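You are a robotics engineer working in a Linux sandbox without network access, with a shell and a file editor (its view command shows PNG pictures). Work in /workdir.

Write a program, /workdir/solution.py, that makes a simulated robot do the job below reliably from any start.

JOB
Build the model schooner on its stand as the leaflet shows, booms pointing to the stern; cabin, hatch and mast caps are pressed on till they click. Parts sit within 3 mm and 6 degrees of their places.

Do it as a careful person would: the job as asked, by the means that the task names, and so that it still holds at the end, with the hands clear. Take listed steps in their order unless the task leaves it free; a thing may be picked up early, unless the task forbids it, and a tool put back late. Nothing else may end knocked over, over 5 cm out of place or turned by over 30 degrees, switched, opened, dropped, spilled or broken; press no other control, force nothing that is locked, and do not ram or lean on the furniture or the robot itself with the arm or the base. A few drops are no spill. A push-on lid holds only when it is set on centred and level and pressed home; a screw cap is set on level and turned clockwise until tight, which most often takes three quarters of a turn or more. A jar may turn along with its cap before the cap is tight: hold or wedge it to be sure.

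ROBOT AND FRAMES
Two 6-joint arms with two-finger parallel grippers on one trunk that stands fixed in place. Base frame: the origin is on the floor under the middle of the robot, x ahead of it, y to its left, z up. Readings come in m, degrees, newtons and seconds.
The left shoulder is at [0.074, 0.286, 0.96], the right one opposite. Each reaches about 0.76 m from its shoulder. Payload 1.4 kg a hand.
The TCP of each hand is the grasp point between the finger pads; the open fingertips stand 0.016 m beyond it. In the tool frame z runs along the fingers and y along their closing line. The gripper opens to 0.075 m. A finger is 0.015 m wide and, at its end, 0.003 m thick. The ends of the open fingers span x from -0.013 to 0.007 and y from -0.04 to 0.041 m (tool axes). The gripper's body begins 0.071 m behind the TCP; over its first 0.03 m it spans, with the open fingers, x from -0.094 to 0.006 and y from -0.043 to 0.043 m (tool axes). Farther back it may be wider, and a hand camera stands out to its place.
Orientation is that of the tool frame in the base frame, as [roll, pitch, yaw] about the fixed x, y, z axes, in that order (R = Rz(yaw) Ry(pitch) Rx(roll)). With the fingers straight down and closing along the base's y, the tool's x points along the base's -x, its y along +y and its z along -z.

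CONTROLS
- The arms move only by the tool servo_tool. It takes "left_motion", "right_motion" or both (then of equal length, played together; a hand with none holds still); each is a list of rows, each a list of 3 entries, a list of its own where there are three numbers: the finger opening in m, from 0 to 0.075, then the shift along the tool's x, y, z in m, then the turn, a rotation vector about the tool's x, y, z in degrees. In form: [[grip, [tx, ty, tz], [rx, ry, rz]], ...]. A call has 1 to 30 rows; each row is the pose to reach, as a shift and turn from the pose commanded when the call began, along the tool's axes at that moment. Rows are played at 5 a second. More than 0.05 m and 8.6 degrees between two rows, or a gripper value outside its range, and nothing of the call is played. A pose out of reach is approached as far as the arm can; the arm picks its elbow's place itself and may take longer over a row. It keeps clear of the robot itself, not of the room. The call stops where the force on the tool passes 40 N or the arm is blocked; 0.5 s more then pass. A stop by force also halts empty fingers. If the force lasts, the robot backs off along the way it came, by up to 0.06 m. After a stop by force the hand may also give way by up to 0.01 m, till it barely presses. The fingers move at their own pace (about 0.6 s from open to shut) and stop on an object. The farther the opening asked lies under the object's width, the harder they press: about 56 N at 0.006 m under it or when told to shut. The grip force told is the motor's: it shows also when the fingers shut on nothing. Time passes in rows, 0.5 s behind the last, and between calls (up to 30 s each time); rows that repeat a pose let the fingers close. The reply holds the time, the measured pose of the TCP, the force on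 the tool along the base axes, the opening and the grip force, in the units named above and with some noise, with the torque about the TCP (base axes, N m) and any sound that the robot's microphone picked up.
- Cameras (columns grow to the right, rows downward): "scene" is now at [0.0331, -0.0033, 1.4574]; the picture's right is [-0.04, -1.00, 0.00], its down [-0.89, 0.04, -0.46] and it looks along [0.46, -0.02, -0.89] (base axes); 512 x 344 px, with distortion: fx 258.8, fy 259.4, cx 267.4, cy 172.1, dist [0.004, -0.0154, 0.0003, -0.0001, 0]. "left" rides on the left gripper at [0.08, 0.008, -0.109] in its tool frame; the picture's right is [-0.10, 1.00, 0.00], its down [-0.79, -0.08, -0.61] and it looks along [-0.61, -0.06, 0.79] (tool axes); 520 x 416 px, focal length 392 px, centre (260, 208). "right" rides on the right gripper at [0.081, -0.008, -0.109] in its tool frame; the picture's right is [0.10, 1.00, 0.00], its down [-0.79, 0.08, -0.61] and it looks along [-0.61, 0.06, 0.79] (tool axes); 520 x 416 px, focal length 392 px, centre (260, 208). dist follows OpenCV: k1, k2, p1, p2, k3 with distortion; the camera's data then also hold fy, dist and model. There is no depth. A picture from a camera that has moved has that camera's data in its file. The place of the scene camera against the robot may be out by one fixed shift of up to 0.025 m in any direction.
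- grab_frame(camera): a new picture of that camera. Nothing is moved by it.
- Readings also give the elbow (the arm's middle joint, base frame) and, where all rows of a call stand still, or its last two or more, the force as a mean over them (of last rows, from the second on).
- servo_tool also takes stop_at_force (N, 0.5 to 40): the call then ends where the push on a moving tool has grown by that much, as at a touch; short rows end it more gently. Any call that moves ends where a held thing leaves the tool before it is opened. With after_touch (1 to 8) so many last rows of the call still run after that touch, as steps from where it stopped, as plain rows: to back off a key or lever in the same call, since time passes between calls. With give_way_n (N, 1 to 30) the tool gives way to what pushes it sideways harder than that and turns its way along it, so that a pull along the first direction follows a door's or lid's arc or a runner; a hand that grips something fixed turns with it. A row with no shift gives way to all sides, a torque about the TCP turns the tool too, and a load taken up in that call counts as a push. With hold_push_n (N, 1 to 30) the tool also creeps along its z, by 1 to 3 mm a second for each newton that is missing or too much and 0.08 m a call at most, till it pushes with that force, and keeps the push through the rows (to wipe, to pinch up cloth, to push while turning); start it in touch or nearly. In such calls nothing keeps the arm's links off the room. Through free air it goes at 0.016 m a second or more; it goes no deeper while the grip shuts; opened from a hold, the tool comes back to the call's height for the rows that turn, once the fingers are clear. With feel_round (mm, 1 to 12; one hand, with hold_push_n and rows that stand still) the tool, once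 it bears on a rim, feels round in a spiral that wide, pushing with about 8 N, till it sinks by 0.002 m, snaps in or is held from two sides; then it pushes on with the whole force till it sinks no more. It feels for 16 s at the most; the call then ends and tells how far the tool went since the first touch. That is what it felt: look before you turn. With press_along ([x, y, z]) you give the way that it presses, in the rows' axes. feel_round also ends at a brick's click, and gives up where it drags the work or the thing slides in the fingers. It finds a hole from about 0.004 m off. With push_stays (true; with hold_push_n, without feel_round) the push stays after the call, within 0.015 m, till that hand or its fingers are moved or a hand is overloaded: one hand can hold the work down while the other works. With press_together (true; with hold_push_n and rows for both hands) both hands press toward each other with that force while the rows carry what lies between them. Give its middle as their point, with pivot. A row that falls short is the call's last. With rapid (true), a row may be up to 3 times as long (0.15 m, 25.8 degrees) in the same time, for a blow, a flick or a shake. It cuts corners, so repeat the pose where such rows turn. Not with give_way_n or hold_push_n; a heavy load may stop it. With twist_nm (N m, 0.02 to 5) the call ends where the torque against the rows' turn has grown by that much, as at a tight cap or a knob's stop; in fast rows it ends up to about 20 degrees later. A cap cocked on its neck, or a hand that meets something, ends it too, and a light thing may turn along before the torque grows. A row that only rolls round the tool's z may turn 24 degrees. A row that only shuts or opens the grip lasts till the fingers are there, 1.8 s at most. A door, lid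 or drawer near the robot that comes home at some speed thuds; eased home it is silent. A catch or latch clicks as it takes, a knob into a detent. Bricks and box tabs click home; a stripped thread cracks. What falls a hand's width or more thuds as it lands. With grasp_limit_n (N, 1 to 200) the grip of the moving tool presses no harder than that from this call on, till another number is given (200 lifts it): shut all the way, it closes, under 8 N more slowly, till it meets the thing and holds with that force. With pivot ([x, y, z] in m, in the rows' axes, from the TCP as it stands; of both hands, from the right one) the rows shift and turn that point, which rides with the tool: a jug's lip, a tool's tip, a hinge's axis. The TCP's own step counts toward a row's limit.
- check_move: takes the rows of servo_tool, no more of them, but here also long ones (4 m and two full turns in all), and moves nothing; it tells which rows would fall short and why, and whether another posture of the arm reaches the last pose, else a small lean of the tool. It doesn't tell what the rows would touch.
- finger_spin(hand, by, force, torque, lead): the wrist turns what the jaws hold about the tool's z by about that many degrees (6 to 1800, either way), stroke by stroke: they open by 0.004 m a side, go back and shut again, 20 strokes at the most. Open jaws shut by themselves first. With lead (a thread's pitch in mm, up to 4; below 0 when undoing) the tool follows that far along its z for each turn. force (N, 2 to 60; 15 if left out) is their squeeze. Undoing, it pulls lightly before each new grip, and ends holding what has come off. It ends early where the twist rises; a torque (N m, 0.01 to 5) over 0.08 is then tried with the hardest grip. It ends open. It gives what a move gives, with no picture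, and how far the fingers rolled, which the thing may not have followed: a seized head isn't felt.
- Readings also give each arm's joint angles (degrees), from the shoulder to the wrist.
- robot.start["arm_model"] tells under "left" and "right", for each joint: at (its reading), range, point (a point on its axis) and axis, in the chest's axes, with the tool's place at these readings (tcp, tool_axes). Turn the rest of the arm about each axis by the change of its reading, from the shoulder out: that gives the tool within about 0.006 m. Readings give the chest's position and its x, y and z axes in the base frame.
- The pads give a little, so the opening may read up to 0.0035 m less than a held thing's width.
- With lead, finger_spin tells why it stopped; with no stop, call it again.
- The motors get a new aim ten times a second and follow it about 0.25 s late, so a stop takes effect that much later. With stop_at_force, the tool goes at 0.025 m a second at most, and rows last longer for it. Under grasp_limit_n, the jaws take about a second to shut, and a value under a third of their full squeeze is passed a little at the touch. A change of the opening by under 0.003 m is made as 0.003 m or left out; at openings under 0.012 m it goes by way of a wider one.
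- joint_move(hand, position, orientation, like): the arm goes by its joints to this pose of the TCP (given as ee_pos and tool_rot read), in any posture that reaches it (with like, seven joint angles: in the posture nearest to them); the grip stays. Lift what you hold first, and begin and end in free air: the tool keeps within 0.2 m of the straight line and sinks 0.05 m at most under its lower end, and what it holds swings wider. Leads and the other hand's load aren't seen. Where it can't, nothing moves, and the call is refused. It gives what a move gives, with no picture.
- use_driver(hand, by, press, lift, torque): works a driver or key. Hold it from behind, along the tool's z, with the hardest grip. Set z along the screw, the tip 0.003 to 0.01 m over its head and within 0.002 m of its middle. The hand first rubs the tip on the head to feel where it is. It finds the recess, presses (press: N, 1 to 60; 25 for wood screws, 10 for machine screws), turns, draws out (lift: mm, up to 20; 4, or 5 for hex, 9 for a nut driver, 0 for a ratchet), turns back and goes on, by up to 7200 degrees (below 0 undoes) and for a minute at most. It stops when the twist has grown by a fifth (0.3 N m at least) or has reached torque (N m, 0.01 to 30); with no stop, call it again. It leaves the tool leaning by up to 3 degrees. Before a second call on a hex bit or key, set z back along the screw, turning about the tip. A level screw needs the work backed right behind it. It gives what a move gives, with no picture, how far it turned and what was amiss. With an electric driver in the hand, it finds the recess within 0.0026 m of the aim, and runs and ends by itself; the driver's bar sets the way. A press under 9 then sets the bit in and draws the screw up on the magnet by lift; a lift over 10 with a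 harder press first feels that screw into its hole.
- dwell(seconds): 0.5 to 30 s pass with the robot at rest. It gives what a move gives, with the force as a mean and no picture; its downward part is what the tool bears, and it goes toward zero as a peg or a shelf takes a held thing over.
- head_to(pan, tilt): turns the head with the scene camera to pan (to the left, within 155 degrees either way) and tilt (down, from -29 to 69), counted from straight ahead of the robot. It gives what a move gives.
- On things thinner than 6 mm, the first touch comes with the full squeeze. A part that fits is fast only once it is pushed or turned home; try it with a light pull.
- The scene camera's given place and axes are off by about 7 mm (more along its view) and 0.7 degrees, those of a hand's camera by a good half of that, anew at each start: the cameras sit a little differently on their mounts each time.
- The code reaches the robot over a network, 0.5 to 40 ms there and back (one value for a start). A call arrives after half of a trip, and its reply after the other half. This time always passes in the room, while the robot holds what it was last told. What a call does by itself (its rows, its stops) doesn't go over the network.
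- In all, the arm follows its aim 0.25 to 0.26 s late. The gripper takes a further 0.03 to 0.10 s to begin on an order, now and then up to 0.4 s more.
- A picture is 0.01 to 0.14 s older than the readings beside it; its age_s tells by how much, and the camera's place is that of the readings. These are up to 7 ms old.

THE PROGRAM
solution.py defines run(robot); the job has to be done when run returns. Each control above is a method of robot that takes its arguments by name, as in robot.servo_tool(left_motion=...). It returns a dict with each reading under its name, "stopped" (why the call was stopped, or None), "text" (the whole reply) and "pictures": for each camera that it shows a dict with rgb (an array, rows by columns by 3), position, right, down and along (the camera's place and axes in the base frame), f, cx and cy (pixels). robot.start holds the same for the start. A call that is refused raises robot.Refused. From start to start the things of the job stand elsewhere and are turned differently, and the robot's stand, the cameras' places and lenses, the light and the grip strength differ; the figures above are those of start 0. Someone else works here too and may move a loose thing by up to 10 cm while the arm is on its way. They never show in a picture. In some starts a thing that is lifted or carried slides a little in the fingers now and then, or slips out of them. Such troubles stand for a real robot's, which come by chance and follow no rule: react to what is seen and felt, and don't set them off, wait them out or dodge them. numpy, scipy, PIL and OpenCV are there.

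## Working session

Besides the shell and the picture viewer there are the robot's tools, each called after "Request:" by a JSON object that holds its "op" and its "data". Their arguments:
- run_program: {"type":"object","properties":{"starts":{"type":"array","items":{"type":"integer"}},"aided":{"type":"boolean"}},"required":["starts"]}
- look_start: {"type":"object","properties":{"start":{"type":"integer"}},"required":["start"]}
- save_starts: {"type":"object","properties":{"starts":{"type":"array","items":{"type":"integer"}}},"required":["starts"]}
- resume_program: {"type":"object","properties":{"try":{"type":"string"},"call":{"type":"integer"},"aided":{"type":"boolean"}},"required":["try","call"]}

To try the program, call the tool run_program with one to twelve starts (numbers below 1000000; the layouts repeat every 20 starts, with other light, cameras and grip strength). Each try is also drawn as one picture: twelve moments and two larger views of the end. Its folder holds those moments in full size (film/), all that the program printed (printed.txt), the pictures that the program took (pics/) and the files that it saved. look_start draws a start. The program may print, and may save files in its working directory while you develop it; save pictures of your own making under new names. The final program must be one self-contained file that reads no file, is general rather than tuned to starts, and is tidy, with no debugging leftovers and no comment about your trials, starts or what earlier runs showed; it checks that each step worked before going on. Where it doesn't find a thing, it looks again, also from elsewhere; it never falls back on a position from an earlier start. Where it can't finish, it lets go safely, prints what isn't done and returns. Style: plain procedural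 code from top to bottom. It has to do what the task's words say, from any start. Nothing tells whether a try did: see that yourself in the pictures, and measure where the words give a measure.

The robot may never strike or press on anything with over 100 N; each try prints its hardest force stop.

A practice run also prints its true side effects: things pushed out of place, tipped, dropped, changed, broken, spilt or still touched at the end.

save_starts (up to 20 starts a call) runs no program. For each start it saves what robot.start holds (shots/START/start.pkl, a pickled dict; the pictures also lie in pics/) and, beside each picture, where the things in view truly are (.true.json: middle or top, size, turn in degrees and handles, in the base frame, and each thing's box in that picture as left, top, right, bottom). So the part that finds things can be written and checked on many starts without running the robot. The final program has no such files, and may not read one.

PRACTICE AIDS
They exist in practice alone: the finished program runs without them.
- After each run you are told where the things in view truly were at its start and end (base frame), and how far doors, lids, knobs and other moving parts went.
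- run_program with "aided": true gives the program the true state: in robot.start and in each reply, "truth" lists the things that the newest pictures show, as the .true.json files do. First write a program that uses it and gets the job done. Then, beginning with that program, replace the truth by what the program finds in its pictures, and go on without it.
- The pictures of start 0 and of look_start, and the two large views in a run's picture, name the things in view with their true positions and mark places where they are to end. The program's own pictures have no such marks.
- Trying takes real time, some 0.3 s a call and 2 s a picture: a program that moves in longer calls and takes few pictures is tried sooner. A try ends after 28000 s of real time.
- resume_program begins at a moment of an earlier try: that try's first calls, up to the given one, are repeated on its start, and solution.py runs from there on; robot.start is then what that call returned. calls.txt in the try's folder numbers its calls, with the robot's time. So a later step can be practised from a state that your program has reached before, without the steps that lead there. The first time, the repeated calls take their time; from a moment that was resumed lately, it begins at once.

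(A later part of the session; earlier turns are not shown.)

```bash
cd /workdir; cat src/j_main.py
```

```text
# ---------------------------------------------------------------- keeping track of things

TRIES = 16
SMALL = ("large gaff", "cabin", "hatch", "bowsprit", "cap", "cask", "helm", "mast", "jib", "small gaff")
EASEL = make_shape([(np.vstack([box((0, 200), (-212, 212), (0,)), box((135, 200), (-235, 235), (275,))]), "black")], step=10)


def slab(xs, ys, top, pose=np.eye(4)):
    """A block that stands on the table, given in metres."""
    return block(np.divide(xs, MM), np.divide(ys, MM), (700, top / MM), 60), pose


def rope_off(things, margin=0.1):
    """Keeps the hands out of where these things may have got to."""
    corners = np.vstack([carry(pose, shape.corners) for shape, pose in placed(things)])
    (x, y, _), (far_x, far_y, _) = corners.min(0) - margin, corners.max(0) + margin
    world.fixtures["unseen"] = slab((x, far_x), (y, far_y), TRAY_TOP + (0.11 if named("stand") == [] or "stand" in [thing.name for thing in things] else 0.015))


def note_walls():
    """The leaflet stands on a strut before the wall; at each side, another wall or table may begin just beyond the things."""
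    sideways = np.concatenate([carry(pose_of(thing), thing.shape.corners)[:, 1] for thing in world.things] + [(-0.5, 0.45)])
    world.fixtures["left"] = slab((0, 0.9), sideways.max() + (0.02, 0.1), 1.4)
    world.fixtures["right"] = slab((0, 0.9), sideways.min() - (0.2, 0.12), 0.9)
    world.fixtures["back"] = slab((0.68, 0.9), (-0.7, 0.7), 1.3)
    for leaflet in named("leaflet"):
        world.fixtures["easel"] = EASEL, pose_of(leaflet)
        world.fixtures["back"] = slab((0.15, 0.25), (-0.9, 0.9), 1.4, shifted(pose_of(leaflet), -Z * pose_of(leaflet)[2, 3]))


def table_cells():
    """The cells of the map where a part may lie."""
    places = MAP.places.reshape(-1, 3) + Z * 0.01
    free = (places[:, 0] > 0.17) & (places[:, 1] > -0.66)
    for shape, pose in (world.fixtures["left"], world.fixtures["back"]) if named("leaflet") else ():
        free &= clearance(shape, carry(inverse(pose), places)) > -0.05 * (shape is world.fixtures["left"][0])
    free = free.reshape(MAP.size[::-1])
    return free & ~cells_near(named("leaflet"), 0) if named("leaflet") else free


def look_from_the_head():
    """Finds the big things in a picture of the whole table."""
    world.robot.head_to(pan=0, tilt=62)
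    view = scene_picture()
    for name in filter(is_missing, BIG):
        for fit in candidates([view], name, MAP.places[..., 0] > 0.17)[:1]:
            log("  scene", name, round(fit.score, 2))  #D
            if fit.score > 0.75:
                pose = resting(name, turn(Z * heading(fit.pose[:3, 0])), carry(fit.pose, SHAPES[name].centre) * (1, 1, 0) + Z * TABLE)
                thing = add_thing(name, pose, spread((40, 40, 0.1), (0.05, 0.05, 5)))
                learn(thing, view.camera, *evidence(fit, pose, spread(1.5, 1)))
                aim_view(view)
    view.fits = {}; say("scene", None, view)  #D


def stock_tray():
    """The kit comes with the masts, the jib and the small gaff in their places on the tray; later views check that."""
    for name in ("mast", "jib", "small gaff"):
        for place in tray_stations(name):
            if is_missing(name):
                add_thing(name, place.local, spread((0.6, 0.6, 0.2), (0.7, 0.7, 0.1 if name == "mast" else 3)), place.parent, place)


def confirm(thing):
    """Looks for a thing where it was last seen, from up to three sides. Returns whether it is there."""
    earlier, laden = [], any(other.parent is thing for other in world.things)
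    slip = (thing, spread((40, 40, 0.1), (0.1, 0.1, 12)), frame(middle_of(thing))) if laden and thing.name == "stand" else shove_of(thing)
    for _ in range(2 + laden):
        arm = go_to_see([thing], middle_of(thing), 0.2 + (1.3 + laden) * min(thing.shape.radius, 0.12), earlier)
        if arm:
            view = look(arm, slip)
            say("confirm", thing, view)  #D
            earlier.append(view.pose[:3, 3])
            if shows(view, thing) and view.fits[thing].score > 0.55:
                thing.confirmed = True
                return True
    return False


def search(names, wanted, most):
    """Surveys the wanted cells of the map with the hands' cameras and finds the missing things of these names."""
    if any(map(is_missing, names)):
        find(names, survey(wanted & table_cells(), most), wanted & table_cells())


def search_everywhere(names):
    world.fixtures["unseen"] = slab((0.15, 0.9), (-0.7, 0.7), TRAY_TOP + (0.11 if is_missing("stand") or is_missing("large gaff") else 0.015))
    search(names, MAP.places[..., 0] < 0.8, 7)
    del world.fixtures["unseen"]
    world.sought = [name for name in (*world.sought, *names) if is_missing(name)]


def look_round():
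    """Calibrates the cameras and finds the kit, with the hands high till all tall things are known."""
    note_walls()
    world.fixtures["unseen"] = slab((0.15, 0.9), (-0.7, 0.7), TRAY_TOP + 0.13)
    for arm in world.arms.values():
        park(arm)
        calibrate_mount(arm)
    look_from_the_head()
    stock_tray()
    note_walls()
    views = []
    for arm in world.arms.values():
        plain = [thing for thing in world.things if thing.name in BIG[:4]]
        for thing in sorted(plain, key=lambda thing: norm(middle_of(thing) - arm.parent.local[:3, 3]))[:3]:
            if go_to_see([thing], middle_of(thing), 0.38, arms=[arm]):
                views.append(study(calibrate_mount(arm)))
                say("lock", thing, views[-1])  #D
        park(arm)
    kit = [thing for thing in world.things if thing.name != "leaflet"]
    wanted = table_cells() & (cells_near(kit, 0.15) if len(kit) > 8 else True)
    views += survey(wanted, 6)
    for thing in list(world.things):
        if thing.name != "leaflet" and thing in world.things and not any(shows(view, thing) for view in views) and not confirm(thing):
            forget(thing)
    lacked_tray, world.lost = is_missing("tray"), []
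    find(BIG, views, wanted)
    if lacked_tray:
        stock_tray()
    note_walls()
    for tray in named("tray"):
        find(["large gaff"], views, cells_near([tray], 0))
    find(["large gaff"], views, wanted)
    if not is_missing("large gaff"):
        world.fixtures["unseen"] = slab((0.15, 0.9), (-0.7, 0.7), TRAY_TOP + 0.015)
    find(SMALL[1:], views, wanted)
    search_everywhere(BIG + SMALL)
    note_walls()
    report_things(); dump_world('world.pkl')  #D


def note_loss(thing):
    """A held thing has left the fingers: it has slid home if it was on a pin or in a hole, else it has to be found again."""
    thing.misses = 2
    let_go(thing, thing.socket)
    if not thing.socket:
        forget(thing)


def take_stock():
    """Frees a held part, and looks again for all that isn't where it was."""
    world.fixtures.pop("unseen", None)
    for load in filter(None, map(load_of, world.arms.values())):
        if has_slipped(load):
            note_loss(load)
        elif load.socket and load.clicked:
            let_go(load, load.socket)
        elif load.socket:
            lift(load)
    doubted = [thing for thing in world.things if thing.misses >= 2 and thing.parent not in world.arms.values()
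               and (is_loose(thing) or thing.name == "stand")]
    for arm in world.arms.values() if doubted or world.lost else ():
        park(arm)
    for thing in doubted:
        rope_off([thing])
        if thing.misses >= 2 and not confirm(thing):
            if world.fitted and thing.name == "stand":
                raise Trouble("the stand isn't where it was")
            forget(thing)
    while world.lost:
        lost = world.lost.pop()
        rope_off([lost])
        search([lost.name], cells_near([lost], 0.13), 2)
        search_everywhere([lost.name])
        report_things()  #D
    world.fixtures.pop("unseen", None)


def need(name):
    """The loose things of this name; they are looked for if none is known."""
    for _ in range(2):
        things = [thing for thing in named(name) if thing not in world.fitted.values()]
        if things:
            return things
        search_everywhere([name])
    raise Trouble("the %s can't be found" % name)


# ---------------------------------------------------------------- making room

def neighbours_of(thing, distance):
    """The loose things within that distance, the nearest first."""
    gaps = {other: apart(*placed([other, thing]), distance) for other in world.things if other is not thing and is_loose(other)}
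    return sorted((other for other in gaps if gaps[other] < distance), key=gaps.get)


def lies_on(other, thing):
    """Whether lifting the thing would lift the other one too."""
    return not other.socket and not thing.socket and middle_of(other)[2] > middle_of(thing)[2] - 0.02 and apart(
        (thing.shape, shifted(pose_of(thing), Z * 0.006)), *placed([other]), 0.01) < min(0, apart(*placed([thing, other]), 0.01) - MM)


def drag_shifts(thing, others):
    """The shifts by which a thing could be dragged if these others were gone, the most promising first."""
    pose, options = shifted(pose_of(thing), Z * 0.003), []
    around = boxed([(placed(other for other in world.things if other is not thing and other not in others), 0)])
    on_table = carry(pose, thing.shape.corners)[:, 2].min() < TABLE + 0.008
    for angle, length in itertools.product(np.arange(12) * np.pi / 6, (0.03, 0.06, 0.1, 0.14, 0.19)[:5 if on_table else 1]):
        shift = turn(Z * angle) @ X * length
        rooms = [gap([(thing.shape, shifted(pose, shift * share))], around, 0.03, floor=0) for share in np.linspace(0, 1, 6)]
        place = middle_of(thing) + shift
        if min(rooms[1:]) > min(rooms[0], 0.005) - 0.5 * MM and (world.table @ (*place[:2], 1)).max() < -0.01:
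            options.append((remoteness(place) + 0.5 * length - 1.5 * rooms[-1], len(options), shift))
    return [shift for _, _, shift in sorted(options)] if not thing.socket and "gaff" not in thing.name else []


def make_room(thing, patience):
    """Takes the first step of the easiest way to a grip on a thing: a neighbour is put away, or the thing is dragged or put elsewhere."""
    pose, others = pose_of(thing), [other for other in neighbours_of(thing, 0.25) if not lies_on(thing, other)]
    grip = easiest_grip(thing, pose, others)
    least, gone, room, pull = grip.cost + 2 * world.failures * (not grip.gone), grip.gone, grip.bodies, None
    for shift in drag_shifts(thing, others)[:12]:
        path = [(thing.shape, shifted(pose, shift * share + Z * 0.003)) for share in (0.25, 0.5, 0.75, 1)]
        swept = in_the_path(path, others)
        cost = (1.5 if thing.name in PLANKS else 13 if thing.name in ROUND else 8) + 10 * norm(shift) + bother_of(swept)
        if cost < least and (plan := plan_drag(thing, shift, swept)):
            later = easiest_grip(thing, shifted(pose, shift), others)
            cost += later.cost - bother_of(set(swept) & set(later.gone))
            if cost < least:
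                least, gone, room, pull = cost, swept, path + later.bodies, (shift, plan)
    log("  room", thing.name, round(least, 1), [other.name for other in gone], pull and pull[0] * 1000)  #D
    world.reserved = world.reserved + room if patience < 1 else room
    if gone:
        put_away(min(gone, key=lambda other: middle_of(other)[0]), patience)
    elif pull:
        drag(thing, *pull)
    elif np.isfinite(least):
        log("snatch", thing.name, grip.arm.name, grip.lines, round(grip.width * 1000), np.arcsin((pose @ grip.spin @ grip.grip)[2, :3]) / DEG)  #D
        pick_up(thing, grip)
        if not grip.lines.any():
            bring_near(thing, pose[:3, :3])


def bring_near(thing, rest):
    """Sets a thing that is held anyhow down in a handy place, with the same side up as before, to be looked at anew."""
    world.reserved = []
    transfer(thing, [station(each.local, cost=each.cost + 30 * remoteness(each.local[:3, 3]), final=True)
                     for each in free_stations(thing, 120, [rest])])
    forget(thing)


def set_aside(thing):
    """Puts a held thing down anywhere; if the fingers let it lie in no other way, it is set down to topple over."""
    start, tilted = [station(pose_of(thing))], [DOWN @ turn(Y * angle * DEG) @ thing.local[:3, :3] for angle in (0, 20, -20)]
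    if plan_route(thing, start + (places := spare_stations(thing, 80)), 1):
        return transfer(thing, places)
    world.reserved = []
    for height, rests in itertools.product((0, 0.005, 0.012, 0.025), ((), tilted)):
        places = [station(shifted(each.local, Z * height), cost=each.cost, final=True) for each in free_stations(thing, 80, rests)]
        plan = plan_route(thing, start + places, 1)
        if plan:
            thing.out = plan.out
            return put_down(thing, plan.to)
    raise Trouble("there is no place to put the %s down" % thing.name)


def put_away(thing, patience):
    if thing.parent in world.arms.values():
        return set_aside(thing)
    move(thing, spare_stations(thing, 40), patience)


def move(thing, stations, patience=2):
    """Transfers a thing; what lies on it goes first, and room is made if there is no way or the grips keep failing."""
    for load in filter(None, map(load_of, world.arms.values())):
        if load is not thing:
            set_aside(load)
    for other in neighbours_of(thing, 0.004) if patience else ():
        if lies_on(other, thing):
            log("  burden", other.name)  #D
            put_away(other, patience - 1)
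    try:
        return transfer(thing, stations)
    except NoRoute:
        if thing.parent in world.arms.values():
            set_aside(thing)
        elif patience:
            make_room(thing, patience - 1)
        raise


# ---------------------------------------------------------------- the job

def choose_site():
    """Where to build: athwart the robot, well within the reach of both arms, with little to clear away."""
    need("tray")
    stand = need("stand")[0]
    world.table = ConvexHull(np.vstack([carry(pose_of(thing), thing.shape.corners)[:, :2] for thing in world.things])).equations
    now = *pose_of(stand)[:2, 3], heading(pose_of(stand)[:3, 0]) / DEG
    sites, scale = np.vstack([now, *world.tried, world.random.uniform((0.36, -0.15, -120), (0.53, 0.3, -65), (1500, 3))]), (0.05, 0.08, 25)
    costs = (((sites - (0.42, 0, -95)) / scale) ** 2).sum(1) + 1.5 * (np.arange(len(sites)) > 0)
    costs += sum(0.7 * np.exp(-(((sites - tried) / scale) ** 2).sum(1)) for tried in world.tried[2:])
    least = np.inf
    for cost, (x, y, yaw) in sorted(zip(costs, sites.tolist())):
        site = frame((x, y, TABLE), turn(Z * yaw * DEG))
        for thing in world.things:
            if cost < least and thing is not stand and in_the_yard(thing.name, pose_of(thing), site):
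                cost += 100 if not is_loose(thing) or thing.socket else 4 if thing.name in PLANKS else 2 if thing.name == "helm" else 1.2
        if cost < least:
            least, best, world.site = cost, (x, y, yaw), site
    world.tried.append(best)
    log("site", world.site[:2, 3] * 1000, round(heading(world.site[:, 0]) / DEG), round(least, 1))  #D


def clear_the_yard(but=None):
    for thing in list(world.things):
        if is_loose(thing) and thing is not but and not thing.socket and in_the_yard(thing.name, pose_of(thing), world.site, 0.7):
            put_away(thing, 2)


def place_the_stand():
    choose_site()
    stand, place = need("stand")[0], station(world.site, final=True)
    if stand.parent or np.any(np.greater(error_of(stand, place), (0.02, 10 * DEG))):
        clear_the_yard()
        move(stand, [place])
    world.site = pose_of(stand)


def is_within(thing, place):
    """Whether a part is well within what is asked; a gaff also must not have pulled its mast over to one side."""
    if "gaff" in thing.name and abs(place.parent.local[1, 2]) > 3 * DEG:
        return False
    return np.all(np.less(error_of(thing, place), (2.3 * MM, 4.6 * DEG)))


def is_seated(thing, place, eyes):
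    """Looks from two sides whether a part sits as it should."""
    earlier = []
    for eye in [*eyes, None, None]:
        if len(earlier) < 2:
            eye = eye or go_to_see([thing], middle_of(thing), 0.2 + thing.shape.radius, earlier)
        if len(earlier) < 2 and eye:
            view = look(eye, *ship_slips(), shove_of(thing))
            say("check", thing, view, place.parent)  #D
            earlier += [view.pose[:3, 3]] * shows(view, thing)
    thing.misses = 0 if earlier else 2
    report_seat(thing, place)  #D
    if height_over(thing, place) < -MM:
        settle(thing, place)
    return earlier and is_within(thing, place)


def look_on_the_seat(seat):
    """Looks whether a part that has been lost has fallen into its seat."""
    place = seat_stations(seat)[0]
    thing = add_thing(SEATS[seat][0], place.local, spread(0.3, 1), place.parent, place)
    if not is_seated(thing, place, []) or not confirm(thing):
        world.things.remove(thing)


def fit_part(seat):
    """Brings a part to its seat, or goes on with one that is partly there, and checks it."""
    if seat == "keel" and not any(keel.socket for keel in named(seat)) and error_of(need("stand")[0], station(world.site))[0] > 0.03:
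        place_the_stand()
    stations = seat_stations(seat)
    place, world.site = stations[0], pose_of(named("stand")[0])
    if all(thing in world.fitted.values() for thing in named(SEATS[seat][0])):
        look_on_the_seat(seat)
    thing = min(need(SEATS[seat][0]), key=lambda thing: (thing.parent not in world.arms.values(), beside(thing, place)))
    if not is_in_line(thing, place):
        clear_the_yard(thing)
        eyes = move(thing, stations)
    elif thing.name in CLICKING and not thing.clicked and error_of(thing, place)[1] < 4.6 * DEG:
        eyes = press_on(thing)
    else:
        eyes = [] if is_within(thing, place) else adjust(thing, place)
    if not is_seated(thing, place, eyes):
        raise Trouble("the %s doesn't sit as it should" % seat)
    if thing.name in CLICKING and not thing.clicked:
        raise Trouble("the %s hasn't clicked" % seat)
    settle(thing, place)
    world.fitted[seat], world.reserved = thing, []
    log("FITTED", seat)  #D


def check_the_ship():
    """Looks the ship over from both sides; what has come out of place counts as not fitted again."""
    parts = {seat: part for seat, part in world.fitted.items() if part.name not in (*PLANKS, "mast")}
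    for part in parts.values():
        loosen(part, spread((0.2, 0.2, 0.7), (0.3, 0.3, 5 if "gaff" in part.name else 1)))
    middle, views = middle_of(world.fitted["deck"]) + Z * 0.05, []
    for arm in world.arms.values():
        if go_to_see([world.fitted[seat] for seat in ("deck", "main mast", "foremast")], middle, 0.34, [view.pose[:3, 3] for view in views], arms=[arm]):
            views.append(look(arm, *ship_slips()))
            say("ship", world.fitted["deck"], views[-1])  #D
    for seat, part in parts.items():
        place = seat_stations(seat)[0]
        sits = any(shows(view, part) for view in views) and is_within(part, place) or is_seated(part, place, [])
        if not sits or (part.name in CLICKING and not part.clicked):
            del world.fitted[seat]


def persist(step, *arguments):
    """Does a step; after trouble it takes stock and tries again."""
    for _ in range(TRIES):
        try:
            take_stock()
            return step(*arguments)
        except Exception as trouble:
            print("Trouble:", trouble)
            log("TROUBLE", "" if isinstance(trouble, Trouble) else "CRASH " + _tb.format_exc()[-700:])  #D
    raise Trouble("a step has failed again and again")


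def empty_hands():
    for arm in world.arms.values():
        if load_of(arm):
            set_aside(load_of(arm))
    for arm in world.arms.values():
        park(arm)


def run(robot):
    begin(robot)
    try:
        persist(look_round)
        persist(place_the_stand)
        for _ in range(3):
            for seat in SEATS:
                if seat not in world.fitted:
                    persist(fit_part, seat)
            persist(check_the_ship)
            if len(world.fitted) == len(SEATS):
                break
    except Trouble as trouble:
        print("Giving up:", trouble)
    try:
        persist(empty_hands)
    except Trouble:
        print("The hands couldn't be cleared.")
    missing = [seat for seat in SEATS if seat not in world.fitted]
    print("Not done: " + ", ".join(missing) if missing else "The schooner is built.")
```

```bash
cd /workdir; for i in $(seq 1 56); do if pgrep -f again.py >/dev/null; then sleep 10; else break; fi; done; tail -3 /tmp/again.txt; ls -la /tmp/prof
```

```text
The schooner is built.
END clock 2876.5 pics 430 calls 1308 real 831 cpu 825 fitted 19
...................................................................................................................................................................................................................................................................................................................................................................................................................................................................................................................................................................................................................................................................................................................................................................................................................................................................................................................................................................................................................................................................................................................................................................................................................................................................................................................................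.............................................................................................................................................................................................................................................................................................................................................................................................................................................................................................................................................................................................................................................................................................................................................
-rw-r--r-- 1 agent agent 154647 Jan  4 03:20 /tmp/prof
```

```bash
cd /workdir; python -c "
import pstats
s=pstats.Stats('/tmp/prof'); s.strip_dirs().sort_stats('cumulative').print_stats(60)" | cut -c1-130 | tail -66; python -c "
import pstats
s=pstats.Stats('/tmp/prof'); s.strip_dirs().sort_stats('tottime').print_stats(25)" | cut -c1-130 | tail -30
```

```text
   Ordered by: cumulative time
   List reduced from 790 to 60 due to restriction <60>

   ncalls  tottime  percall  cumtime  percall filename:lineno(function)
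        1    0.000    0.000  830.652  830.652 {built-in method builtins.exec}
        1    0.000    0.000  830.652  830.652 <string>:1(<module>)
        1    0.004    0.004  830.541  830.541 solution.py:2972(run)
        1    0.000    0.000  830.053  830.053 solution.py:2877(run)
       26    0.000    0.000  830.044   31.925 solution.py:2962(persist)
       26    0.001    0.000  830.044   31.925 solution.py:2857(persist)
       24    0.007    0.000  544.792   22.700 solution.py:2816(fit_part)
    26/24    0.002    0.000  490.459   20.436 solution.py:2727(move)
       26    0.009    0.000  488.602   18.792 solution.py:2394(transfer)
      421    0.006    0.000  331.278    0.787 solution.py:957(look)
      427    0.088    0.000  326.808    0.765 solution.py:940(study)
     1265    0.083    0.000  326.528    0.258 solution.py:922(measure_or_allow)
     1910    0.209    0.000  325.841    0.171 solution.py:902(measure_all)
     7415    0.567    0.000  307.264    0.041 solution.py:879(measure)
       19    0.012    0.001  275.880   14.520 solution.py:2301(enter)
        7    0.005    0.001  204.196   29.171 solution.py:1576(find)
        1    0.001    0.001  203.227  203.227 solution.py:2576(look_round)
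      113    0.005    0.000  194.738    1.723 solution.py:2247(watch)
   119421   14.140    0.000  186.752    0.002 solution.py:474(visible_edges)
       21    0.031    0.001  168.239    8.011 solution.py:1483(candidates)
   169031   13.856    0.000  167.347    0.001 solution.py:462(in_sight)
    16486    7.231    0.000  150.195    0.009 solution.py:527(fit_shape)
 18687154  142.180    0.000  142.180    0.000 {method 'reduce' of 'numpy.ufunc' objects}
       72    2.750    0.038  131.818    1.831 solution.py:1752(plan_route)
       30    0.009    0.000  131.192    4.373 solution.py:1917(route_to)
       20    0.006    0.000  129.741    6.487 solution.py:2259(sight_in)
  1625348   73.583    0.000  123.638    0.000 solution.py:201(hidden_by)
     3581    0.765    0.000  118.017    0.033 solution.py:864(search_starts)
      258    0.021    0.000  111.006    0.430 solution.py:1476(sightings)
       93    0.012    0.000  106.712    1.147 solution.py:1306(go_to_see)
    12842   30.976    0.002  105.428    0.008 solution.py:1692(rough_costs)
      258    2.151    0.008  102.543    0.397 solution.py:1441(likely_poses)
     7917    0.339    0.000   98.013    0.012 solution.py:578(shift_scores)
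    31369   28.398    0.001   92.753    0.003 solution.py:568(edge_scores)
       29    0.010    0.000   87.388    3.013 solution.py:2276(line_up)
      139    1.083    0.008   77.082    0.555 solution.py:1290(best_view)
       47    0.461    0.010   73.277    1.559 solution.py:1402(outline_heat)
       24    0.002    0.000   69.674    2.903 solution.py:2791(is_seated)
     3655    5.563    0.002   68.066    0.019 solution.py:553(edge_field)
     2830   67.558    0.024   67.558    0.024 {matchTemplate}
    31369   15.671    0.000   64.215    0.002 numeric.py:1002(tensordot)
  215/205    0.026    0.000   63.108    0.308 solution.py:1209(travel)
  5009220    2.268    0.000   60.103    0.000 {method 'sum' of 'numpy.ndarray' objects}
  5009220    1.309    0.000   57.835    0.000 _methods.py:49(_sum)
      215    0.215    0.001   55.953    0.260 solution.py:1092(find_way)
       14    0.005    0.000   54.491    3.892 solution.py:1520(inspect)
     9293    0.703    0.000   54.410    0.006 solution.py:1098(advance)
   110434   14.079    0.000   53.685    0.000 solution.py:1044(gap)
   335332   48.296    0.000   48.296    0.000 {method 'reshape' of 'numpy.ndarray' objects}
       32    0.011    0.000   42.952    1.342 solution.py:2087(grasp)
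       30    0.001    0.000   41.741    1.391 solution.py:2616(take_stock)
       29    0.000    0.000   37.951    1.309 solution.py:2126(pick_up)
        7    0.001    0.000   36.354    5.193 solution.py:2564(search)
  1168324    0.731    0.000   33.820    0.000 {method 'all' of 'numpy.ndarray' objects}
    25684    1.253    0.000   33.332    0.001 solution.py:1676(strain)
  1169712    0.379    0.000   33.093    0.000 _methods.py:66(_all)
       27    0.002    0.000   31.826    1.179 solution.py:2181(bring_over)
       32    0.008    0.000   31.606    0.988 solution.py:2047(hover_over)
   120610   22.171    0.000   29.960    0.000 solution.py:367(joints_for)
  1384501   11.514    0.000   29.620    0.000 solution.py:195(clearance)


   List reduced from 790 to 25 due to restriction <25>

   ncalls  tottime  percall  cumtime  percall filename:lineno(function)
 18687154  142.180    0.000  142.180    0.000 {method 'reduce' of 'numpy.ufunc' objects}
  1625348   73.583    0.000  123.638    0.000 solution.py:201(hidden_by)
     2830   67.558    0.024   67.558    0.024 {matchTemplate}
   335332   48.296    0.000   48.296    0.000 {method 'reshape' of 'numpy.ndarray' objects}
    12842   30.976    0.002  105.428    0.008 solution.py:1692(rough_costs)
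    31369   28.398    0.001   92.753    0.003 solution.py:568(edge_scores)
  3333474   24.641    0.000   24.641    0.000 {method 'reduceat' of 'numpy.ufunc' objects}
   120610   22.171    0.000   29.960    0.000 solution.py:367(joints_for)
  5487666   20.649    0.000   21.394    0.000 solution.py:58(carry)
    31369   15.671    0.000   64.215    0.002 numeric.py:1002(tensordot)
  2253875   15.029    0.000   15.029    0.000 {Rodrigues}
   119421   14.140    0.000  186.752    0.002 solution.py:474(visible_edges)
   110434   14.079    0.000   53.685    0.000 solution.py:1044(gap)
   169031   13.856    0.000  167.347    0.001 solution.py:462(in_sight)
   169031   13.844    0.000   20.421    0.000 solution.py:451(in_the_way)
  3496179   11.928    0.000   28.077    0.000 _linalg.py:2623(norm)
   740617   11.686    0.000   11.775    0.000 solution.py:434(project)
  1384501   11.514    0.000   29.620    0.000 solution.py:195(clearance)
  6555002   10.559    0.000   14.338    0.000 _twodim_base_impl.py:176(eye)
  2537832    9.352    0.000   18.468    0.000 solution.py:54(inverse)
    56956    8.035    0.000   15.773    0.000 solution.py:593(likeness)
   188766    7.262    0.000    7.292    0.000 solution.py:990(leeway)
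    16486    7.231    0.000  150.195    0.009 solution.py:527(fit_shape)
  5073353    6.525    0.000   17.844    0.000 solution.py:46(frame)
   457491    6.131    0.000   20.370    0.000 numeric.py:1556(cross)
```

```bash
cd /workdir; for d in runs/017*; do echo -n "$d "; grep -h "^END" $d/printed.txt; done; python -c "import numpy, cv2; print(numpy.__version__, cv2.__version__, cv2.getNumThreads())"; cat devlog.py | head -150; cat build.sh
```

```text
runs/017_start180 END clock 3000.6 pics 448 calls 1348 real 10404 cpu 906 fitted 18
runs/017_start181 END clock 3001.0 pics 495 calls 1352 real 8475 cpu 864 fitted 18
runs/017_start183 END clock 3034.6 pics 461 calls 1019 real 7428 cpu 1555 fitted 0
runs/017_start184 runs/017_start185 runs/017_start186 END clock 3001.3 pics 460 calls 1296 real 8083 cpu 831 fitted 16
runs/017_start187 runs/017_start188 END clock 2876.5 pics 430 calls 1308 real 8679 cpu 843 fitted 19
runs/017_start189 runs/017_start190 END clock 2445.6 pics 371 calls 1102 real 7568 cpu 749 fitted 18
runs/017_start193 END clock 3001.2 pics 425 calls 1307 real 8225 cpu 813 fitted 16
runs/017_start198 END clock 3003.1 pics 434 calls 1364 real 9070 cpu 900 fitted 19
2.3.5 4.12.0 2


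import pickle as _pickle, time as _time, traceback as _tb
TRUE = {'model stand':'stand','model cask':'cask','model bowsprit':'bowsprit','model cabin':'cabin','cargo hatch':'hatch','model mast':'mast','large gaff sail':'large gaff','small gaff sail':'small gaff','jib sail':'jib','model helm':'helm','black keel':'keel','red hull plank':'red plank','white hull plank':'white plank','yellow hull plank':'yellow plank','blue hull plank':'blue plank','model deck':'deck','mast cap':'cap'}
def log(*a): print('%4.0f' % getattr(world.robot, 'clock', 0), *a)
def _truth(thing, pool=None):
    c = middle_of(thing)
    return min((t for t in (world.robot.truth if pool is None else pool) if TRUE.get(t['name']) == thing.name), key=lambda t: norm(np.array(t['centre']) - c), default=None)
def _err(thing, pool=None):
    t = _truth(thing, pool)
    return [] if t is None else ['err', ((np.array(t['centre']) - middle_of(thing)) * 1000).round().astype(int)]
def _shot(what, thing, view, n=None, extra=()):
    world.robot.shots.append(dict(n=n or world.robot.pics, what=what, thing=thing.name if thing else '', rgb=cv2.imencode('.jpg', view.rgb, [1, 92])[1], pose=view.pose if extra else pose_of(view.camera), focal=view.focal, centre=view.centre,
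        things=[(t.name, pose_of(t), t is thing) for t in world.things] + list(extra), arms={h: (a.parent.local, a.q, a.width) for h, a in world.arms.items()}, hand=getattr(view.camera.parent, 'name', 'scene')))
def say(what, thing, view, *more):
    out = []
    for t in dict.fromkeys(t for t in (thing, *more) if t):
        f = view.fits.get(t)
        out.append(t.name[:6] + (' %s%.2f/%.2f/%.0f s%.0f' % ('' if f.good else 'BAD ', f.support, f.score, f.count, f.surprise) if f else ' unseen'))
    bad = [t.name[:6] for t, f in view.fits.items() if not f.good and t is not thing]
    log('  #%d' % view.number, what, *out, 'n%d' % len(view.fits), *(['bad', *bad] if bad else []), *(_err(thing) if thing else []))
    _shot(what, thing, view, view.number)
def say_fits(name, pose, fits, views):
    log('  inspect', name, pose[:3, 3] * 1000, *['#%d' % v.number for v in views], *['%s %.2f/%.2f/%.0f' % (f.name, f.support, f.score, f.merit) for f in fits[:1] + [f for f in fits if norm(step_between(f.pose, fits[0].pose)[3:]) > .5 or f.name != fits[0].name][:1]])
    for v in views: _shot('inspect ' + name, None, v, v.number, [(f.name, f.pose, True) for f in fits[:1]] or [(name, pose, True)])
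def report_things():
    pool = list(world.robot.seen.values())
    out = [(t.name[:6], *_err(t, pool)[1:]) for t in world.things if t.name not in ('tray', 'leaflet') and t not in world.fitted.values()]
    log('THINGS missing', [n for n in SHAPES if is_missing(n)], 'off', *[o for o in out if len(o) < 2 or norm(o[1]) > 3.5])
def dump_world(name):
    _pickle.dump(dict(things=[(t.name, pose_of(t), t.socket and (t.socket.local, t.socket.depth)) for t in world.things], fixtures={k: (s.corners, p) for k, (s, p) in world.fixtures.items()},
        arms={h: (a.parent.local, a.errors, a.camera.local) for h, a in world.arms.items()}, truth=list(getattr(world.robot, 'seen', {}).values())), open(name, 'wb'))
def report_seat(thing, place):
    t = _truth(thing)
    e = min((step_between(pose_of(place) @ s, pose_of(thing)) for s in spins_of(thing.name)), key=lambda s: norm(s[3:]))
    log('  seat', thing.name, e * (1000, 1000, 1000, 57, 57, 57), *(['true', (np.array(t['centre']) - carry(pose_of(place), thing.shape.centre)) * 1000, 'yaw', round(wrap(t['yaw'] * DEG - heading(pose_of(place)[:3, 0])) / DEG), 'tilt', t['tilt']] if t else []))
_make_view = make_view
def make_view(picture):
    v = _make_view(picture); v.number = getattr(world.robot, 'pics', 0) if hasattr(world, 'robot') else 0
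    return v
class _Log:
    def __init__(self, robot):
        self._robot, self.start, self.Refused, self.log = robot, robot.start, robot.Refused, []
        self.clock = 0; self.pics = 0; self.truth = []; self.shots = []; self.seen = {}; self.t0 = _time.time()
        self.log.append(dict(call='start', reply=robot.start))
    def __getattr__(self, name):
        def call(**kw):
            if LIMIT and self.clock > LIMIT: raise KeyboardInterrupt
            reply = getattr(self._robot, name)(**kw)
            self.clock = reply.get('clock', self.clock)
            if name == 'grab_frame':
                self.pics += 1; self.truth = reply.get('truth') or []
                for t in self.truth: self.seen[t['name'], tuple(np.round(np.array(t['centre'][:2]) / .03)) if TRUE.get(t['name']) in ROUND else 0] = t
            small = {k: v for k, v in reply.items() if k != 'pictures'}
            self.log.append(dict(call=name, kw=kw, reply=small, pic=self.pics, command={h: a.command.copy() for h, a in getattr(world, 'arms', {}).items()}))
            return reply
        return call
SAVE = True
class _Pickler(_pickle.Pickler):
    def persistent_id(self, o):
        return 'Record' if o is Record else 'robot' if o is world.robot else 'PLATFORM' if o is PLATFORM else next((k for k, v in SHAPES.items() if v is o), None)
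def save_state(name):
    try: _Pickler(open(name, 'wb')).dump(vars(world))
    except Exception as e: print('no state', e)
_persist = persist
def persist(step, *a):
    global TRIES
    easy = a and a[0] not in PLANKS and 'mast' not in a[0]
    TRIES = 10 if easy else 14
    if a and SAVE: save_state('state_%s_%d.pkl' % (a[0].replace(' ', '_'), len(world.robot.log) - 1))
    try: return _persist(step, *a)
    except Trouble:
        if not easy: raise
        log('SKIPPED', *a)
_run = run
def run(robot):
    np.set_printoptions(precision=1, suppress=True, linewidth=200)
    lg = _Log(robot)
    try: _run(lg)
    except KeyboardInterrupt: print('LIMIT')
    except Exception: print('CRASH', _tb.format_exc()[-1500:])
    _pickle.dump(lg.log, open('log.pkl', 'wb')); _pickle.dump(lg.shots, open('shots.pkl', 'wb'))
    print('END clock', lg.clock, 'pics', lg.pics, 'calls', len(lg.log), 'real', round(_time.time() - lg.t0), 'cpu', round(_time.process_time()), 'fitted', len(world.fitted))
    print('.' * 2000)
#!/bin/bash
# build.sh dev [sim-time limit] | build.sh final
cd /workdir
if [ "$1" = final ]; then cat src/*.py | grep -v '#D$' > solution.py
else (cat src/*.py devlog.py; echo "LIMIT = ${2:-0}") > solution.py; fi
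python -m py_compile solution.py && wc -l solution.py
```

```bash
cd /workdir; cat again.py; cat ed.py; cat st.py; cat dry.sh ds.sh; wc -l fake.py; cp -r src src_v5
```

```text
"""again.py RUNDIR [program] : replays a try's replies and pictures into a program (exact if the program is the same)"""
import sys,pickle,json,glob,os,numpy as np,cv2
class Again:
    class Refused(Exception):pass
    def __init__(s,d):
        s.L=pickle.load(open(d+'/log.pkl','rb'));s.start=s.L[0]['reply'];s.k=0
        s.P=sorted((f for f in glob.glob(d+'/pics/*.png') if not os.path.basename(f).startswith('000')),key=lambda f:int(os.path.basename(f).split('_')[0]));s.p=0;s.off=0
    def __getattr__(s,name):
        def call(**kw):
            s.k+=1
            if s.k>=len(s.L): raise KeyboardInterrupt
            l=s.L[s.k]
            if l['call']!=name: print('DIVERGED',s.k,name,l['call']);raise KeyboardInterrupt
            r=dict(l['reply'])
            if name=='grab_frame':
                while kw['camera'] not in s.P[s.p]: s.p+=1
                f=s.P[s.p];s.p+=1;j=json.load(open(f[:-3]+'json'));j['rgb']=cv2.imread(f)[...,::-1].copy();r['pictures']={kw['camera']:j}
            return r
        return call
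if __name__=='__main__':
    d=os.path.abspath('runs/'+sys.argv[1]);f=os.path.abspath(sys.argv[2]) if sys.argv[2:] else d+'/solution.py'
    g={};exec(compile(open(f).read(),f,'exec'),g);g['SAVE']=False;os.chdir('/tmp')
    import cProfile;cProfile.run('g["run"](Again(d))','/tmp/prof')
def sub(f,a,b):
    import glob
    f=glob.glob('/workdir/src/%s_*.py'%f)[0] if len(f)==1 else f
    s=open(f).read();assert s.count(a)==1,(f,s.count(a),a);open(f,'w').write(s.replace(a,b))
def between(k,a,b,new):
    import glob
    f=glob.glob('/workdir/src/%s_*.py'%k)[0];s=open(f).read();i=s.index(a);j=s.index(b,i);open(f,'w').write(s[:i]+new+s[j:])
"""load a saved world: from st import *; W('016_start166','keel')"""
import pickle,glob,time,sys,numpy as np
np.set_printoptions(precision=1,suppress=True,linewidth=200)
exec(compile(''.join(open(f).read() for f in sorted(glob.glob('/workdir/src/*.py'))),'all','exec'),globals())
def log(*a): print(*a)
class _U(pickle.Unpickler):
    def persistent_load(s,k): return Record if k=='Record' else None if k=='robot' else PLATFORM if k=='PLATFORM' else SHAPES[k]
def W(run,seat=None):
    f=run if seat is None else sorted(glob.glob('/workdir/runs/%s/state_%s_*.pkl'%(run,seat)))[0]
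    vars(world).clear();vars(world).update(dict(sought=[])|_U(open(f,'rb')).load())
def rpy(P): return np.r_[P[:3,3]*1000,Rotation.from_matrix(P[:3,:3]).as_euler('xyz',degrees=True)]
#!/bin/bash
# dry.sh N.. : dry runs, two at a time -> v/dry/N.txt
export OMP_NUM_THREADS=1 OPENBLAS_NUM_THREADS=1; mkdir -p /workdir/v/dry; cd /workdir
printf "%s\n" "$@" | xargs -P2 -I{} sh -c 'timeout 1500 python fake.py {} > v/dry/{}.txt 2>&1'
for n in "$@"; do echo "$n: $(grep -c legs v/dry/$n.txt) moves $(grep -c Trouble v/dry/$n.txt) troubles $(grep -h 'FAILED\|CRASH' v/dry/$n.txt | head -1| cut -c1-60) $(grep -h END v/dry/$n.txt | awk '{printf "%d s cpu %d fitted %d",$3,$11,$13}')"; done
93 fake.py
```

```bash
cd /workdir; cat fake.py
```

```text
"""fake.py layout.. : kinematic dry run of the whole job with the true layout"""
import sys,pickle,time,os,numpy as np
from scipy.spatial.transform import Rotation
g={};exec(compile(open('/workdir/dry_solution.py').read(),'/workdir/dry_solution.py','exec'),g);globals().update({k:v for k,v in g.items() if k!='__name__'})
class Fake:
    class Refused(Exception):pass
    def __init__(s,n):
        s.start=pickle.load(open(f'/workdir/shots/{n}/start.pkl','rb'));s.T={h:read_tool(s.start,h) for h in HANDS};s.w={h:.075 for h in HANDS};s.t=0;s.hold=0
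        s.m={h:inverse(s.T[h])@make_view(s.start['pictures'][h]).pose for h in HANDS}
    def reply(s):
        s.t+=.5;r=dict(stopped=None,text='',clock=s.t,left_force=0,right_force=0)
        for h in HANDS: r.update({h+'_ee_pos':s.T[h][:3,3],h+'_tool_rot':Rotation.from_matrix(s.T[h][:3,:3]).as_euler('xyz',degrees=True),h+'_width':s.w[h]})
        return r
    def servo_tool(s,**k):
        for h in HANDS:
            if h+'_motion' in k:
                last=np.eye(4)
                for w,t,r in k[h+'_motion']:
                    T=frame(t,turn(np.radians(r)));d=step_between(last,T);last=T;s.t+=.2
                    assert norm(d[:3])<.05 and norm(d[3:])<np.radians(8.6),d
                s.T[h]=s.T[h]@T;s.w[h]=max(w,s.hold-.001)
        return s.reply()
    def joint_move(s,hand,position,orientation): s.T[hand]=frame(position,Rotation.from_euler('xyz',orientation,degrees=True).as_matrix());return s.reply()
    def head_to(s,**k):return s.reply()
def true_pose(t):
    k=TRUE[t['name']];sh=SHAPES[k];R=turn(Z*t['yaw']*DEG);ti=t['tilt']
    if ti>3: R=R@(turn(Y*ti*DEG) if k in('cask',) or k=='bowsprit' and ti<20 else turn(-Y*ti*DEG) if k=='helm' else turn(X*ti*DEG))
    P=frame(t['centre']-R@sh.centre,R)
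    if k=='bowsprit' and ti<20: P=shifted(P,Z*(TABLE-carry(P,sh.corners)[:,2].min()))
    if k in PLANKS or k=='stand': P[2,3]=TABLE
    return P
def setup(n):
    import glob
    seed,n=divmod(n,20);f=glob.glob('/workdir/runs/015_start%d/world.pkl'%(140+n))+[f for f in sorted(glob.glob('/workdir/runs/*/world.pkl')) if int(f.split('start')[-1].split('/')[0])%20==n and f.split('/')[-2]>'016']
    world.random=np.random.default_rng(seed+1)
    if not f or n==9 and len(f)==1: setup0(n)
    else:
        W=pickle.load(open(f[-1],'rb'))
        for k,p,so in sorted(W['things'],key=lambda t:t[0]!='tray'):
            if k not in('mast','jib','small gaff'): th=add_thing(k,p,spread(1,1));th.socket=socket_at(k,p)
        stock_tray();note_walls();fill()
    if seed:
        r=np.random.default_rng(seed*100+n);S=frame(r.uniform(-.015,.015,3)*(1,1,0))
        for t in world.things:
            if t.parent is None: t.local=S@t.local
        for t in world.things:
            if t.parent is None and t.name not in('tray','leaflet') and carry(t.local,t.shape.corners)[:,2].min()<TABLE+.004 and not any(lies_on(o,t) for o in neighbours_of(t,.004)):
                for _ in range(20):
                    c=middle_of(t);P=frame(c+r.uniform(-.03,.03,3)*(1,1,0),turn(Z*r.uniform(-1,1)*(.3 if t.name in BIG else 3.1)))@frame(-c)@t.local
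                    if gap([(t.shape,P)],boxed([(placed(o for o in world.things if o is not t),0)]),floor=0)>.006 and carry(P,t.shape.corners)[:,0].min()>.2: t.local=P;break
        note_walls()
def setup0(n):
    T=pickle.load(open('/workdir/v/layouts.pkl','rb'))[n]
    m=sorted([t for t in T if t['name']=='model mast'],key=lambda t:-t['centre'][1])[0]
    add_thing('tray',frame([*m['centre'][:2],TRAY_TOP],turn(Z*(m['yaw']+90)*DEG)),spread(1,1));stock_tray()
    for t in T:
        if TRUE[t['name']] not in('mast','jib','small gaff'):
            th=add_thing(TRUE[t['name']],true_pose(t),spread(1,1))
            if th.name=='large gaff': th.socket=next((p for p in tray_stations(th.name) if norm(step_between(pose_of(p),pose_of(th))[:3])<.005),None)
    far=max(carry(p,s.corners)[:,0].max() for s,p in placed(world.things))
    add_thing('leaflet',frame((max(.68,far-.1),0,TABLE)),spread(1,1));note_walls();fill()
def fill():
    for k in SMALL+BIG:
        while is_missing(k):
            g['world'].table=np.array([[1.,0,-.6]]);world.site=frame((.42,0,TABLE),turn(-Z*1.6));th=add_thing(k,np.eye(4),spread(1,1));th.local=free_stations(th,1)[0].local;print('made up',k)
    for a in world.arms.values(): park(a)
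def fake_look(arm,*slips):
    world.robot.pics+=1
    for t in world.things: t.misses=0
    return Record(pose=pose_of(arm.camera),camera=arm.camera,fits={t:Record(good=True,score=1,count=50) for t in world.things})
def fake_grasp(thing,plan): world.robot._robot.hold=plan.width;return grasp(thing,plan)
def fake_press(arm,thing): thing.clicked=True
def fake_let_go(thing,socket):
    if socket: arm=thing.parent;glide(arm,tool_for(thing,socket,0))
    let_go(thing,socket)
def quiet(*a):
    if VERB or not str(a[0]).startswith('  ') and a[0]!='FITTED' or a[0]=='  room': log(*a)
VERB=os.environ.get('V')
g.update(SAVE=False,look=fake_look,say=lambda *a:0,report_seat=lambda *a:0,grasp=fake_grasp,press=fake_press,let_go=fake_let_go,log=quiet,aim_for=lambda arm,q,push:np.clip(q-(arm.errors*error_terms(arm,q)).sum(0),LOWEST,HIGHEST),search=lambda *a:0,note_trim=lambda *a:0)
def fake_put_down(thing,place):
    put_down(thing,place);P=pose_of(thing);down=P[2,:3];best=max(rests_of(thing.name),key=lambda r:max((r@s[:3,:3])[2]@down for s in spins_of(thing.name)))
    if max((best@s[:3,:3])[2]@down for s in spins_of(thing.name))<.999:
        print('TOPPLE',thing.name);m=middle_of(thing);thing.local=resting(thing.name,turn(Z*world.random.uniform(0,6.3))@best,np.array([*m[:2],max(grounds_near(m,thing.name))]))
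def fake_persist(step,*a):
    try: return g['_persist'](step,*a)
    except Trouble:
        save_state('/workdir/v/dry/%d.pkl'%n);print('FAILED',a);raise KeyboardInterrupt
g.update(put_down=fake_put_down,persist=fake_persist,TRIES=9)
if os.environ.get('FAST'): g.update(go_to_see=lambda things,target,d,earlier=(),avoid=(),arms=None:None if arms else world.arms['left'])
if __name__=='__main__':
    os.chdir('/tmp')
    for n in map(int,sys.argv[1:]):
        print('=== layout',n);g['look_round']=lambda:setup(n);g['print']=lambda *a:(print(*a,flush=True) if str(a[0]).strip(".") and a[1:]!=('TROUBLE','') else 0);run(Fake(n%20))
```

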